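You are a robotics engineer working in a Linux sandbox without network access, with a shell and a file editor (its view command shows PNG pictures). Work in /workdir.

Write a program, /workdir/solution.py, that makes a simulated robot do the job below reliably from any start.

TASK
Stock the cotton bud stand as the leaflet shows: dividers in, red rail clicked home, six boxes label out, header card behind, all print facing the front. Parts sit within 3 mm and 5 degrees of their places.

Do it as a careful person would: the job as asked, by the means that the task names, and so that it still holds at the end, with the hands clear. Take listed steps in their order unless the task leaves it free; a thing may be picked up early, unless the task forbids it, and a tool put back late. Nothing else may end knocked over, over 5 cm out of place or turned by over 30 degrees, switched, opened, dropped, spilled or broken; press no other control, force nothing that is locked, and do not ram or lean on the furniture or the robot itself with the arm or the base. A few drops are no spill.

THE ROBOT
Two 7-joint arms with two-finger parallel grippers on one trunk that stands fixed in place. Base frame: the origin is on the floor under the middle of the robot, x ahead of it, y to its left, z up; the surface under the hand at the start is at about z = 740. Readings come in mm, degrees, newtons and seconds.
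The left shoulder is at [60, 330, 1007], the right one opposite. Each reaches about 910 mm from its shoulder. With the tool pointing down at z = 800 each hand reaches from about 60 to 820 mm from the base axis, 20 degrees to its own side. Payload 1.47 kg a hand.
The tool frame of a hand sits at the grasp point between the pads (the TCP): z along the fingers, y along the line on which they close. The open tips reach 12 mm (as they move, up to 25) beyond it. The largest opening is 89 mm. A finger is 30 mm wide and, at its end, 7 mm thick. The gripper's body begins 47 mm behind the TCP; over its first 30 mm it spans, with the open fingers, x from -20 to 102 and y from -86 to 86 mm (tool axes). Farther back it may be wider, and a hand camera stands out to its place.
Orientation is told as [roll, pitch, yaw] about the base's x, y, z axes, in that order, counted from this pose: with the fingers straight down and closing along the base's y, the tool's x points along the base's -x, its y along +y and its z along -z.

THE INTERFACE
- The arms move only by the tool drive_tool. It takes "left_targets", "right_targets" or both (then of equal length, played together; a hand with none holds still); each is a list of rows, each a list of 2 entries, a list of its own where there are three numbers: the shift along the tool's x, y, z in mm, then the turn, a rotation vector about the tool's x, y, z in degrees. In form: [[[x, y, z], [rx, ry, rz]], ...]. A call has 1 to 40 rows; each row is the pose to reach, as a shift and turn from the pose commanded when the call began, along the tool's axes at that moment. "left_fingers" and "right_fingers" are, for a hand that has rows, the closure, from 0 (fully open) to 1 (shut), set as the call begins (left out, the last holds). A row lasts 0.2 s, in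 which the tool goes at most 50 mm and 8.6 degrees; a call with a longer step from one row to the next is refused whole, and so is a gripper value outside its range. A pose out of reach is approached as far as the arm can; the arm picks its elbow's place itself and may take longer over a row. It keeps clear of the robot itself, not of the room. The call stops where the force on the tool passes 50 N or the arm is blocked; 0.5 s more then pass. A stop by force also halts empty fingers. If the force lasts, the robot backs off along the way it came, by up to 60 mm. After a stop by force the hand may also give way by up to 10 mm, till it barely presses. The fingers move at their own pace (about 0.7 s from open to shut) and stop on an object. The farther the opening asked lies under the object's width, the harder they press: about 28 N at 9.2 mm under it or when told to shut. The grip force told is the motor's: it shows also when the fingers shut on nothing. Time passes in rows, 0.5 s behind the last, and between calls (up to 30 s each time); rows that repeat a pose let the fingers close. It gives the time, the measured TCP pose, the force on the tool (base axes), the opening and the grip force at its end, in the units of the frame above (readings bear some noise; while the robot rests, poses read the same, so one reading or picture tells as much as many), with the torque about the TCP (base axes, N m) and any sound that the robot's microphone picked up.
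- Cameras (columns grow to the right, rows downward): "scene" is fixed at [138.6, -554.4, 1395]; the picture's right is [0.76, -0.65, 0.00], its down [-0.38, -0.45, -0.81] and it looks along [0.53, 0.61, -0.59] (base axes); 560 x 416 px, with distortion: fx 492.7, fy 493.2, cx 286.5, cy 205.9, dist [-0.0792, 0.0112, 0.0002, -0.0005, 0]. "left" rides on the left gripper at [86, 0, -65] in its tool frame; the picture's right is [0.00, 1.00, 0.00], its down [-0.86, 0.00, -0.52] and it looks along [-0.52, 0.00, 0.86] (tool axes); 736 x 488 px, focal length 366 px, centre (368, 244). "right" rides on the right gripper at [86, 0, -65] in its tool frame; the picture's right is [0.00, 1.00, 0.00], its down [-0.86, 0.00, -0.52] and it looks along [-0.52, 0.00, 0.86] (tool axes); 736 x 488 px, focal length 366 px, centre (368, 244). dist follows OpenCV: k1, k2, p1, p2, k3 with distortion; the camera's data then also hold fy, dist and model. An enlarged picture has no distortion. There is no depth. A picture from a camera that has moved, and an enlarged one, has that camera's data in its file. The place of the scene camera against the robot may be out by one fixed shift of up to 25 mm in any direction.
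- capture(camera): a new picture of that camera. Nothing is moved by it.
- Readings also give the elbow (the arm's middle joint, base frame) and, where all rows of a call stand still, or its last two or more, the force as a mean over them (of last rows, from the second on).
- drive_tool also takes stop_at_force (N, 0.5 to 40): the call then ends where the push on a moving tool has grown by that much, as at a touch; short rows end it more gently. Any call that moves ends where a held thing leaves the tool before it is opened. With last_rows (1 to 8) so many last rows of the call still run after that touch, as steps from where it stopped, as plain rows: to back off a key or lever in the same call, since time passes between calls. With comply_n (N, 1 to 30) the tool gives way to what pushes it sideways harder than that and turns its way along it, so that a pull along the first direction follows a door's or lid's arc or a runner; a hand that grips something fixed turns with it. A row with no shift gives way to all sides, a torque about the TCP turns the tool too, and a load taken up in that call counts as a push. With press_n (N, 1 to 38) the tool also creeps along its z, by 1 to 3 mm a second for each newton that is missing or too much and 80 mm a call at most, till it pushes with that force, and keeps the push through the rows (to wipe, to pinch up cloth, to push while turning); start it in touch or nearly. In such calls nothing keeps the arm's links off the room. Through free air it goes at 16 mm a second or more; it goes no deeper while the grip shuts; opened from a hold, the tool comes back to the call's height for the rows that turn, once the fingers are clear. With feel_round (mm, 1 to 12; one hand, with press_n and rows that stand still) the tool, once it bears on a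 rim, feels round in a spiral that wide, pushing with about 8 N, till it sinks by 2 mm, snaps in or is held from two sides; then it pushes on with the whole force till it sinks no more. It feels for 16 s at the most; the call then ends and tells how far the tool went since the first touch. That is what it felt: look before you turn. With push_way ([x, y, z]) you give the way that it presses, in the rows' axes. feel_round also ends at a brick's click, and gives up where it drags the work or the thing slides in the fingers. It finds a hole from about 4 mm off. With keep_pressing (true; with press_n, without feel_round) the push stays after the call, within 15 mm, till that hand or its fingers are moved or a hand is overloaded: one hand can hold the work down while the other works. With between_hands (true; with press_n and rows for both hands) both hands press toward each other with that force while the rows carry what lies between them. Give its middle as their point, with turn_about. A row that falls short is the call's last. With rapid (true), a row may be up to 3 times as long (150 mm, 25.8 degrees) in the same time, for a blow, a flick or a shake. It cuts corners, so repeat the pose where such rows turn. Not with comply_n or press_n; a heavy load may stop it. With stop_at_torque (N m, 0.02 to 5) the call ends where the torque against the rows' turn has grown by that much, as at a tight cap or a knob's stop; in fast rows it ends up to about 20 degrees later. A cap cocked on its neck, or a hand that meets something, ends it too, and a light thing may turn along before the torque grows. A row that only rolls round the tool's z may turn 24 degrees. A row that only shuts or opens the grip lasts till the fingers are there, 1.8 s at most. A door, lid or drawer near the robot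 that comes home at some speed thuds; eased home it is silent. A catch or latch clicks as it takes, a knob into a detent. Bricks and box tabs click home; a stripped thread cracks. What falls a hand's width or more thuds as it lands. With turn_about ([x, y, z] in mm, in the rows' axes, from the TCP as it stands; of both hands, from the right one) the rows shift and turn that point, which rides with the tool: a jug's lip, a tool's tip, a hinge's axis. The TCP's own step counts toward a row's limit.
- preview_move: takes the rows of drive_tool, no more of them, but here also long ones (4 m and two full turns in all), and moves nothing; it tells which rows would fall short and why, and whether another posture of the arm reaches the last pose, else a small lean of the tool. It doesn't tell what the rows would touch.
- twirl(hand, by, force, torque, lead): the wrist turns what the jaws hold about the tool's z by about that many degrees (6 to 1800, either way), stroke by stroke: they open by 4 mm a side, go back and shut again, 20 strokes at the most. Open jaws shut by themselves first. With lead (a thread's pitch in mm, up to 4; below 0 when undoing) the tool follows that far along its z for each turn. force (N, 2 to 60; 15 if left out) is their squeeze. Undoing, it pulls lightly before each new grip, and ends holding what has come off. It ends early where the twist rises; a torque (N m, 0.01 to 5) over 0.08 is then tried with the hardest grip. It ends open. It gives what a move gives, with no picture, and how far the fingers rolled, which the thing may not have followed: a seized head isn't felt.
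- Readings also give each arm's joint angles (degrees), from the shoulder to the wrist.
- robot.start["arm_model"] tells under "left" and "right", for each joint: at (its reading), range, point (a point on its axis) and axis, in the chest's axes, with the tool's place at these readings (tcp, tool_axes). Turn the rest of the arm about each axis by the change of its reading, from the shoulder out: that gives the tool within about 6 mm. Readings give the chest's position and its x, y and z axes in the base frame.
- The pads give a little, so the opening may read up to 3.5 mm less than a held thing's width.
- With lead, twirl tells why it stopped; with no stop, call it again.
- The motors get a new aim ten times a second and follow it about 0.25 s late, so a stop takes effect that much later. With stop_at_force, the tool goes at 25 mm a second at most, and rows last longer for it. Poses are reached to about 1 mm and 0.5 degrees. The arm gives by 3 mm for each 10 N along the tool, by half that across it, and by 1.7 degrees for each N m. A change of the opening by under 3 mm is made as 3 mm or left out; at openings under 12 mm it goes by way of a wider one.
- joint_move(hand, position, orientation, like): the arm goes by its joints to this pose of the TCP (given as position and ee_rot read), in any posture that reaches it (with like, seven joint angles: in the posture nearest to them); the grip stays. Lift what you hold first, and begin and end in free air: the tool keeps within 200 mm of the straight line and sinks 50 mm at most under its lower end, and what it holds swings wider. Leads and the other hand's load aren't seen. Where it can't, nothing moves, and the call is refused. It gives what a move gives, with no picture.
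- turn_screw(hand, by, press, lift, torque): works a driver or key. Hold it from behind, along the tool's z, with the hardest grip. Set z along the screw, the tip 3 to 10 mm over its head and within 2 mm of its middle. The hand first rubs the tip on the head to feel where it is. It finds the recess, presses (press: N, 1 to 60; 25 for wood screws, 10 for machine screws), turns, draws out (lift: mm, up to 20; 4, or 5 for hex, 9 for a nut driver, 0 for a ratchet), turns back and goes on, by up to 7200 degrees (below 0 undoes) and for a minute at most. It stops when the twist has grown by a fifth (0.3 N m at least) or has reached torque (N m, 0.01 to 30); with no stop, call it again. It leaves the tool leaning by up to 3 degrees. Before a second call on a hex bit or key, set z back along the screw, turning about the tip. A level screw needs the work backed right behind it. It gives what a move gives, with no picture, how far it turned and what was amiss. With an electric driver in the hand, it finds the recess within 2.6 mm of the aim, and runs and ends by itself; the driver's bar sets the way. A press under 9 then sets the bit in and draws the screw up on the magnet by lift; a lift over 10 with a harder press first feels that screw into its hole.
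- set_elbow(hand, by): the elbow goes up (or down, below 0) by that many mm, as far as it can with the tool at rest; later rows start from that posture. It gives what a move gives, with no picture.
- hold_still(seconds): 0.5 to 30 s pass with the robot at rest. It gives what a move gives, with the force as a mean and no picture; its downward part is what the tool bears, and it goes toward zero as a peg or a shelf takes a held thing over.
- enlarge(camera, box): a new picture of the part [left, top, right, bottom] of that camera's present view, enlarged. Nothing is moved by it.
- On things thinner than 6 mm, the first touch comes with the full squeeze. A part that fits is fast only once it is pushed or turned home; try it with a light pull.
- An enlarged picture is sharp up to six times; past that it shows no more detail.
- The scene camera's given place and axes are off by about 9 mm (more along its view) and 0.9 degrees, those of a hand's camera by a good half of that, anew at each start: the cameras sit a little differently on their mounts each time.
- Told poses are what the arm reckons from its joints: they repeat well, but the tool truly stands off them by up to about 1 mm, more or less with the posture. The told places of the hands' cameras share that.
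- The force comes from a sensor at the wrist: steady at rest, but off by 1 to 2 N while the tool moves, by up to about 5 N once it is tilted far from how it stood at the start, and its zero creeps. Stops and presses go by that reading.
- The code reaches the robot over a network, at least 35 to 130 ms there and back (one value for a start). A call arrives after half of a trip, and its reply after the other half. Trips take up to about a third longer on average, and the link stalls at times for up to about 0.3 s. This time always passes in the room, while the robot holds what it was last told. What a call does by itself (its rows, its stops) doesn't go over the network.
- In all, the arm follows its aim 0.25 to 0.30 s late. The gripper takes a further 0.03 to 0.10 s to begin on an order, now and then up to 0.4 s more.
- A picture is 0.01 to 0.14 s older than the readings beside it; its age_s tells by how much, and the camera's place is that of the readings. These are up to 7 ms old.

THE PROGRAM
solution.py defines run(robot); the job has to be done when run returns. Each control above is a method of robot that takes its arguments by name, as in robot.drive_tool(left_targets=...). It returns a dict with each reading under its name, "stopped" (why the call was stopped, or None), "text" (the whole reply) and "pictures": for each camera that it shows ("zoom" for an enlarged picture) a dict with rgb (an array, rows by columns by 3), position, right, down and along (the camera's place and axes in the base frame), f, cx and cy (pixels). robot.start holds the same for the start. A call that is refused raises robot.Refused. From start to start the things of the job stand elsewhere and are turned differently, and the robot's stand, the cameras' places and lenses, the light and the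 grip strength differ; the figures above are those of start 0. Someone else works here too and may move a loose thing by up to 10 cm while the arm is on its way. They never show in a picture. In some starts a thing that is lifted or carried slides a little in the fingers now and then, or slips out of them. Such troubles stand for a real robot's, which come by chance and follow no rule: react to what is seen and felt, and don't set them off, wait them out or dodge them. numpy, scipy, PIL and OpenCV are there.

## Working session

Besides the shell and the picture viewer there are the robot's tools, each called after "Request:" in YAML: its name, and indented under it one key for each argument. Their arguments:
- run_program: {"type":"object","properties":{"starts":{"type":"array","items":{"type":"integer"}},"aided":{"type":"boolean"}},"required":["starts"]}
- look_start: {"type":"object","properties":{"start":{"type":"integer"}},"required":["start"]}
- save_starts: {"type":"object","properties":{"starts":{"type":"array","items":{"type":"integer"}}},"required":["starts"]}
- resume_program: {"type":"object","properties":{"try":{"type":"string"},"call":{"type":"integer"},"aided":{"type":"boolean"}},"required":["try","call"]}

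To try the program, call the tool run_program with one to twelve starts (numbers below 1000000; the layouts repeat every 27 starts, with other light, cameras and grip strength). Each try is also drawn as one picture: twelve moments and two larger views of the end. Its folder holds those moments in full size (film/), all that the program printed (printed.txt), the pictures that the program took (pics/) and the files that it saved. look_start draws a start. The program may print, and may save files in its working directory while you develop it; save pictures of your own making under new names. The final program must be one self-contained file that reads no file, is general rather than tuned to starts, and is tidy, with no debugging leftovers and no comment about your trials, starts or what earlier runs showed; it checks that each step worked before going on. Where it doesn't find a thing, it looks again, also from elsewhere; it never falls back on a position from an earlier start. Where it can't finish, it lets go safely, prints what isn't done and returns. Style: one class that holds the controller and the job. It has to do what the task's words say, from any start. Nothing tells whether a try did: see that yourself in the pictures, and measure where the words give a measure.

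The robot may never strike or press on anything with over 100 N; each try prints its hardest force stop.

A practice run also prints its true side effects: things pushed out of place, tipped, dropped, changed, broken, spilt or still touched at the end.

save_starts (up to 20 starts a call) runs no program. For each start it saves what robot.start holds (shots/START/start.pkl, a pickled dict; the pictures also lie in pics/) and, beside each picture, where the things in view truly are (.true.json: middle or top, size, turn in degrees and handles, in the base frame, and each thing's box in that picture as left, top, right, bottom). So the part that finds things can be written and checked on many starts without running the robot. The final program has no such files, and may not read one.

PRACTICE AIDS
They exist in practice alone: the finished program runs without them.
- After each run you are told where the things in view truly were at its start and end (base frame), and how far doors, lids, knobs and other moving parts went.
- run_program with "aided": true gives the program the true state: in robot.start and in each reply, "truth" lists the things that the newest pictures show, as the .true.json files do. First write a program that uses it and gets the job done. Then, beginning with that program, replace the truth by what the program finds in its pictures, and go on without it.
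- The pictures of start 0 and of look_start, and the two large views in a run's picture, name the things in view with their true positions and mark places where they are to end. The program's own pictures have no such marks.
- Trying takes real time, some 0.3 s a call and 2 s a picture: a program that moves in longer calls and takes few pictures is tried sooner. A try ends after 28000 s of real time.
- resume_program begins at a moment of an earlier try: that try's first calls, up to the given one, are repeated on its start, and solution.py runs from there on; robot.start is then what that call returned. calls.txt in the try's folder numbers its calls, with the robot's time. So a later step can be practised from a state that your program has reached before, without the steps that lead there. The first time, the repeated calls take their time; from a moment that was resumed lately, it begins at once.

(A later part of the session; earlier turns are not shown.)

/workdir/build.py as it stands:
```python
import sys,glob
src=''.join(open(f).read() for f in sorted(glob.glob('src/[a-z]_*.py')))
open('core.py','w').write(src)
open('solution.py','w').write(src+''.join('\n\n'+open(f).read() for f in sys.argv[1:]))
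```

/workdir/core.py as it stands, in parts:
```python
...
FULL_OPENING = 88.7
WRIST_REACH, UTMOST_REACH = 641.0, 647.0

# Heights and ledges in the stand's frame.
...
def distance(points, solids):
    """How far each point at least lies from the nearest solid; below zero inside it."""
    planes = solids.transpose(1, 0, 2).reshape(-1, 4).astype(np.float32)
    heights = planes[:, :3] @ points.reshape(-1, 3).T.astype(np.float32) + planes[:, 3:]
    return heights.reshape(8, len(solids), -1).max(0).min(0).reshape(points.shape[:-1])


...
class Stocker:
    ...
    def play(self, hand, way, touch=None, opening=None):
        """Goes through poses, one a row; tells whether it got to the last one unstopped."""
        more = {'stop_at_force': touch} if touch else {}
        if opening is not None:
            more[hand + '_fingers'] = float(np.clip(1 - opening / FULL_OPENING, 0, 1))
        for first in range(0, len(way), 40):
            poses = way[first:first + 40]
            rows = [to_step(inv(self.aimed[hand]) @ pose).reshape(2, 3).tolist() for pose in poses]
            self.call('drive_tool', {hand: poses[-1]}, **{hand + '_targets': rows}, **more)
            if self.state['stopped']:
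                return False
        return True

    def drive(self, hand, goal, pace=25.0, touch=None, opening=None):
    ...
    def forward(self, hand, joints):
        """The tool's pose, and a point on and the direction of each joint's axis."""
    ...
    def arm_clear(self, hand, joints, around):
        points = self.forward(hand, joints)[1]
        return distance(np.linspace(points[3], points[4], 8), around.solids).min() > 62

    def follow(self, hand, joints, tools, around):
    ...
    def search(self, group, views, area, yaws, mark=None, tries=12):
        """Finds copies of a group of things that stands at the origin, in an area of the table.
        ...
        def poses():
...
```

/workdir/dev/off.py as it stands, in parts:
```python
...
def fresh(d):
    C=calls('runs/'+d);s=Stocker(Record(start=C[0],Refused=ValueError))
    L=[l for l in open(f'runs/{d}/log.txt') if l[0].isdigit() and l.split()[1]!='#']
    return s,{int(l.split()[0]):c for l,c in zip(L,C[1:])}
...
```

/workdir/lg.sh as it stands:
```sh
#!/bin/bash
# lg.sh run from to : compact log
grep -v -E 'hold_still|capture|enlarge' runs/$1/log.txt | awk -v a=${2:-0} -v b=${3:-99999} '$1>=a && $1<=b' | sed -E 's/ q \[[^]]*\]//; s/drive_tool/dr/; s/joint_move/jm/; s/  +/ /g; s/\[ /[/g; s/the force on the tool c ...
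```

View /workdir/runs/035_start54/film.png

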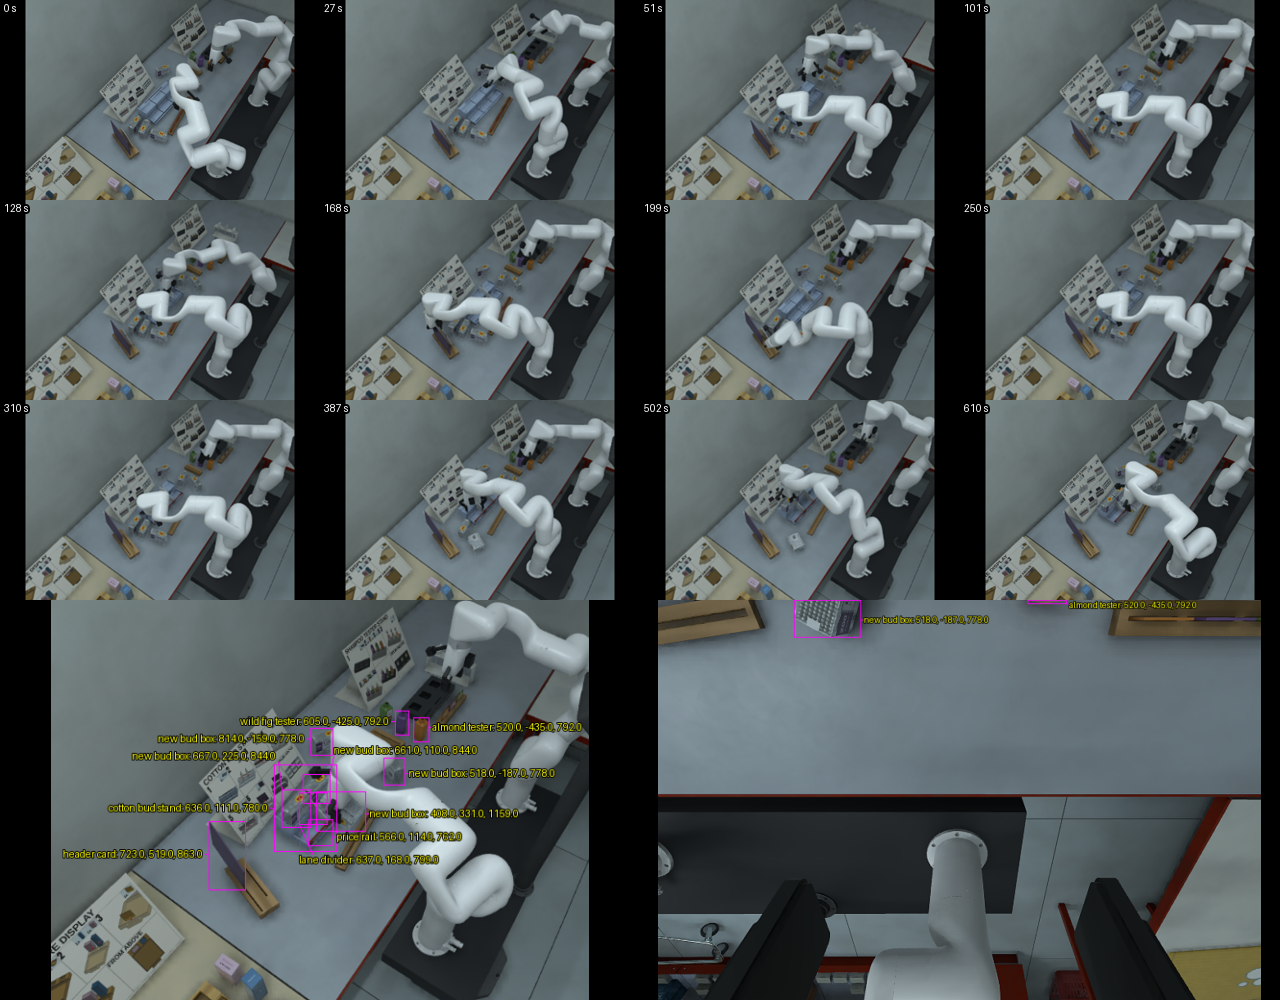

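```bash
cd /workdir && export OMP_NUM_THREADS=1 OPENBLAS_NUM_THREADS=1 && W=190 ./lg.sh 035_start54 308 330 | grep -v "^[0-9]* #" | grep -v "^ "| tail -9; cat dev/mock.py t4.py; grep -h -B4 "held thing left" runs/0*/log.txt | grep -E "drive_tool|joint_move" | sed -E 's/ q \[[^]]*\]//' | cut -c1-150 | awk '{print}' | tail -24
```

```text
308 dr left t 591.4 [403.7, 443.5, 840.0] [-0.2, 74.8, 177.6] F [1.5, 1.5, -0.2] w 75.9 16.9 ["left hand out of reach, approached as far as the arm can: row 5 (row 5: the arm would meet the 
310 dr left t 596.4 [403.5, 444.2, 899.5] [-0.3, 74.8, 177.5] F [1.3, 1.4, -0.3] w 75.9 16.6 
311 dr left t 598.1 [434.6, 474.0, 899.4] [-0.1, 74.8, 177.7] F [1.3, 1.8, 0.0] w 75.9 16.5 
312 dr left t 599.7 [403.4, 444.8, 838.7] [-0.4, 75.0, 177.0] F [1.5, 1.6, 0.0] w 75.9 16.7 ["left hand out of reach, approached as far as the arm can: row 5 (row 5: the arm would meet the r
313 dr left t 600.5 [403.4, 444.9, 838.9] [-0.5, 75.0, 176.9] F [1.5, 1.6, 0.0] w 75.9 16.6 ["left hand out of reach, approached as far as the arm can: row 1 (row 1: the arm would meet the r
314 dr left t 601.5 [403.3, 444.6, 832.6] [-0.5, 75.0, 176.9] F [1.5, 1.5, 0.1] w 75.9 16.6 ["left hand out of reach, approached as far as the arm can: row 2 (row 2: the arm would meet the r
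315 REFUSED dr row 1 steps farther than a row can; nothing moved
316 dr left t 605.5 [405.9, 505.1, 864.4] [0.9, 75.3, 178.3] F [1.4, 1.4, 0.0] w 75.9 17.0 
317 dr left t 609.6 [399.2, 331.4, 1161.0] [0.0, 0.4, -179.7] F [-0.4, -0.1, -1.1] w 75.9 16.9 
"""planning-only stand-in: hands jump, parts go where planned"""
from dev.off import *
def put_hand(s,hand,pose,joints,width):
    s.state=dict(s.state);s.state[hand+'_position']=pose[:3,3].tolist();s.state[hand+'_ee_rot']=Rotation.from_matrix(pose[:3,:3]@TOOL_DOWN).as_euler('xyz',degrees=True).tolist()
    s.state[hand+'_joint angles']=np.degrees(joints).tolist();s.state[hand+'_grip_width']=width;s.aimed[hand]=pose
    if s.holds(hand): s.held.part.pose=pose@inv(s.held.grasp.tool)
def g2s(g): return f'w{g.width}d{g.depth:.0f}@{g.tool[:3,3].round().astype(int).tolist()}z{g.tool[:3,2].round(1).tolist()}'.replace(' ','')
def mock(s):
    out=[]
    for h in HANDS: put_hand(s,h,*s.home(h),88)
    def go(hand,goal,posture):
        around=s.obstacles(hand);r=s.route(s.traveller(hand),goal,posture,around)
        if r is None:
            r=s.route(s.traveller(hand),*s.home(hand),around)
            if r is None: raise RuntimeError('no route home')
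            put_hand(s,hand,*s.home(hand),s.opening(hand));r=s.route(s.traveller(hand),goal,posture,around);out.append('(via home)')
            if r is None: raise RuntimeError('no route')
        put_hand(s,hand,goal,posture,s.opening(hand))
    def lift(plan):
        h=plan.hand;(s.go_home if plan.part.astray else s.watch)(OTHER[h]);s.state[h+'_grip_width']=plan.take.opening;go(h,plan.take.tools[0],plan.take.posture)
        s.held=Record(hand=h,part=plan.part,grasp=plan.grasp);plan.part.rest=None
        put_hand(s,h,plan.take.tools[-1],s.follow(h,plan.take.posture,plan.take.tools,s.obstacles(h,arm=False)),plan.grasp.width);out.append(f'take {h[0]} {plan.part.name} {g2s(plan.grasp)} c{plan.cost:.1f}')
    def set_down(put=None):
        h,part=s.held.hand,s.held.part;put=(put and s.way_for_held([put.way])) or s.way_for_held(s.spots(part))
        if put is None: raise RuntimeError('no spot')
        go(h,put.tools[0],put.posture);s.held=None;s.lay(part,put.way.poses[-1]);out.append(f'down {part.pose[:3,3].round()} up{part.pose[2,:3].round(1)}');put_hand(s,h,*s.home(h),88)
    def insert(slot):
        put=s.way_in(slot);h=s.held.hand;go(h,put.tools[0],put.posture);out.append('IN '+h[0]);slot.part=s.things.pop(s.held.part.name);slot.sits=slot.place;s.held=None;s.restock();put_hand(s,h,*s.home(h),88)
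    def pinch(h,part,grasp,take):
        s.held=Record(hand=h,part=part,grasp=grasp);put_hand(s,h,take.tools[1],s.solve(h,take.tools[1],s.joints(h)),grasp.width);out.append(f'over {h[0]} {g2s(grasp)}')
    def let_go(held,o):
        p=s.tool(held.hand)@shift(z=-held.grasp.depth-14);put_hand(s,held.hand,p,s.solve(held.hand,p,s.joints(held.hand)),o)
    def fingers(h,o): s.state[h+'_grip_width']=o
    def slide_card(): s.things['card'].pose=s.things['card rest'].pose@shift(10,20,6.8)@turn(Y,-14.5)@shift(100);out.append('slide')
    def draw_stand():
        stand=s.things['stand'];first=stand.pose;around=joined([(t.model,t.pose) for t in s.things.values() if t is not stand])
        if s.card_stretch(stand.pose)>=WRIST_REACH-11:
            while s.card_stretch(stand.pose)>WRIST_REACH-16 and clearance(SHAPES['stand'],[stand.pose],around)>6 and gap(stand.pose,first)[0]<38: stand.pose=stand.pose@turn(Z,.5,208*X)
            out.append(f'DRAW {gap(stand.pose,first)[0]:.0f} {s.card_stretch(stand.pose):.0f}')
    no=lambda *a,**k:None
    vars(s).update(go_home=lambda h:put_hand(s,h,*s.home(h),s.opening(h)),travel=go,lift=lift,set_down=set_down,insert=insert,pinch=pinch,let_go=let_go,fingers=fingers,settle=no,regard=no,picture=no,move=no,slide_card=slide_card,draw_stand=draw_stand)
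    return out
from dev.mock import *
for i in map(int,sys.argv[1:]):
    f=drops()[i];s,V,p,T=drop(f)
    try: p.pose=pickle.load(open(f'/tmp/pose{i}.pkl','rb'));s.lay(p,p.pose)
    except FileNotFoundError:
        s.lay(p,p.pose);p.lost=True;s.sort_out(p,V);pickle.dump(p.pose,open(f'/tmp/pose{i}.pkl','wb'))
    s.slots=[Record(**dict(vars(a),part=b.part,sits=b.sits)) for a,b in zip(s.places(),s.slots)]
    s.things={k:t for k,t in s.things.items() if t is p or t.kind!='box' or p.kind!='box'}
    s.things.pop("left divider",0) if i==6 else 0
    out=mock(s);t0=time.time();slot=next(sl for sl in s.slots if sl.kind==p.kind and sl.sits is None);s.setbacks=3
    try: s.fill(slot)
    except RuntimeError as e: out.append(f'FAIL {e}')
    print(i,f't{time.time()-t0:.0f}',' | '.join(out),flush=True)
334   drive_tool left t 632.3 [832.1, 335.6, 798.8] [14.8, -0.2, -93.1] F [0.7, -0.1, 0.7] w 50.0 0.8 stopped in row 3 (left hand): the held thing lef
287   drive_tool left t 504.5 [617.6, 316.1, 861.6] [-0.1, 0.0, -88.6] F [-0.2, 0.0, -0.2] w 64.8 0.1  
288   drive_tool left t 507.3 [617.3, 315.9, 821.7] [-0.1, 0.0, -88.6] F [-0.1, -0.1, -0.2] w 64.8 0.0  
289   drive_tool left t 509.0 [617.3, 315.9, 822.0] [0.0, 0.0, -88.6] F [-0.3, -0.4, -0.2] w 43.2 17.1  
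290   drive_tool left t 510.8 [616.7, 315.7, 836.3] [0.0, 0.0, -88.6] F [-0.3, -0.3, 0.5] w 42.8 15.5  
291   drive_tool left t 513.0 [599.5, 278.4, 865.7] [0.1, 0.0, -88.7] F [-0.3, -0.2, -0.1] w 36.7 0.0 stopped in row 5 (left hand): the held thing lef
353   drive_tool left t 620.5 [802.3, 284.8, 860.9] [-10.1, 0.1, 90.2] F [-0.5, 0.1, 0.7] w 64.8 0.1  
354   drive_tool left t 624.5 [813.1, 283.9, 797.5] [-10.0, 0.1, 90.2] F [-0.1, 0.2, 0.2] w 64.8 0.1  
355   drive_tool left t 625.9 [813.1, 284.6, 797.4] [-10.1, 0.0, 90.2] F [-0.2, 0.2, 1.0] w 48.3 0.3 stopped in row 3 (left hand): the held thing left
201   drive_tool left t 357.6 [434.7, 305.0, 861.5] [0.0, -0.1, -82.3] F [0.1, 0.3, 0.0] w 65.2 0.0  
202   drive_tool left t 361.7 [435.3, 304.8, 798.1] [0.0, -0.1, -82.3] F [0.0, 0.0, 0.2] w 65.2 0.0  
203   drive_tool left t 363.6 [435.2, 304.8, 798.0] [0.0, -0.1, -82.3] F [0.0, 0.4, 0.2] w 42.8 18.4  
204   drive_tool left t 364.8 [434.8, 304.9, 811.9] [0.0, -0.1, -82.3] F [0.2, 0.1, -0.5] w 42.8 18.8  
205   drive_tool left t 367.4 [434.7, 304.3, 907.6] [0.2, -0.1, -82.3] F [0.2, 0.5, 0.1] w 38.8 0.0 stopped in row 8 (left hand): the held thing left 
319   drive_tool right t 587.6 [735.7, -262.5, 862.1] [0.1, -0.1, -59.0] F [-0.2, -0.1, -0.2] w 65.2 0.1  
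320   drive_tool right t 590.9 [735.3, -261.8, 814.6] [0.1, -0.1, -59.0] F [-0.1, 0.0, -0.3] w 65.2 0.1  
321   drive_tool right t 592.6 [735.3, -261.8, 814.8] [0.1, -0.1, -59.0] F [-0.4, 0.2, -0.1] w 42.8 16.8  
322   drive_tool right t 593.8 [734.9, -262.0, 827.9] [0.1, -0.1, -59.0] F [0.0, 0.2, -1.0] w 42.8 17.1  
323   drive_tool right t 597.4 [693.5, -251.4, 844.2] [0.3, -0.2, -58.9] F [-0.2, 0.3, -0.2] w 38.4 0.1 stopped in row 4 (right hand): the held thing 
217   drive_tool left t 369.1 [482.7, 357.3, 862.0] [0.0, 0.1, -167.5] F [0.0, -0.1, -0.4] w 65.1 0.0  
218   drive_tool left t 373.1 [482.2, 357.5, 798.0] [0.0, 0.0, -167.5] F [-0.2, -0.1, -0.4] w 65.1 0.0  
219   drive_tool left t 374.8 [482.0, 357.5, 798.0] [0.0, 0.0, -167.5] F [-0.1, 0.0, -0.4] w 43.2 19.2  
220   drive_tool left t 376.0 [482.4, 358.0, 812.5] [0.0, 0.0, -167.5] F [0.0, -0.1, -1.4] w 43.2 18.8  
221   drive_tool left t 378.5 [482.4, 358.0, 896.2] [0.0, 0.1, -167.5] F [-0.2, 0.0, -0.5] w 37.5 0.0 stopped in row 8 (left hand): the held thing lef
```

```bash
cd /workdir && export OMP_NUM_THREADS=1 OPENBLAS_NUM_THREADS=1 && python - <<'E'
from dev.sub import *
sub('b',"""            if self.state['stopped']:
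                return False
        return True
""","""            if self.aimed[hand] is not poses[-1]:
                return False
        return True
""")
sub('b',"""        points = self.forward(hand, joints)[1]
        return distance(np.linspace(points[3], points[4], 8), around.solids).min() > 62
""","""        \"\"\"Whether the forearm stays off the things around, and the wrist off the arm's own column.\"\"\"
        points = self.forward(hand, joints)[1]
        return (np.linalg.norm((points[4] - points[0])[:2]) > COLUMN
                and distance(np.linspace(points[3], points[4], 8), around.solids).min() > 62)
""")
sub('a',"WRIST_REACH, UTMOST_REACH = 641.0, 647.0\n","COLUMN, WRIST_REACH, UTMOST_REACH = 165.0, 641.0, 647.0\n")
E
python build.py; python - <<'E'
from dev.off import *
import re
s,K=fresh('035_start54');R=[]
for f in glob.glob('runs/03[2-5]*/log.txt'):
    if '035_start54' in f: continue
    for l in open(f):
        m=re.search(r'(left|right) t .* q \[([^]]*)\]',l)
        if m:
            P=s.forward(m[1],np.radians(np.array(m[2].split(','),float)))[1];R.append((np.hypot(*(P[4]-P[0])[:2]),P[4][2],f,l.split()[0]))
R.sort()
print(len(R),[(round(a),round(b),f[5:16],n) for a,b,f,n in R[:60:4]])
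E
```

```text
10807 [(60, 1210, '032_start18', '70'), (118, 1236, '032_start18', '73'), (129, 1236, '034_start64', '351'), (133, 1239, '032_start48', '54'), (157, 1072, '033_start2/', '494'), (172, 866, '033_start16', '497'), (186, 918, '033_start16', '501'), (201, 854, '033_start16', '500'), (203, 1245, '033_start16', '217'), (203, 1258, '032_start13', '8'), (203, 1258, '035_start28', '7'), (203, 1257, '032_start18', '8'), (203, 1258, '033_start2/', '2'), (203, 1258, '035_start24', '1'), (203, 1264, '032_start33', '7')]
```

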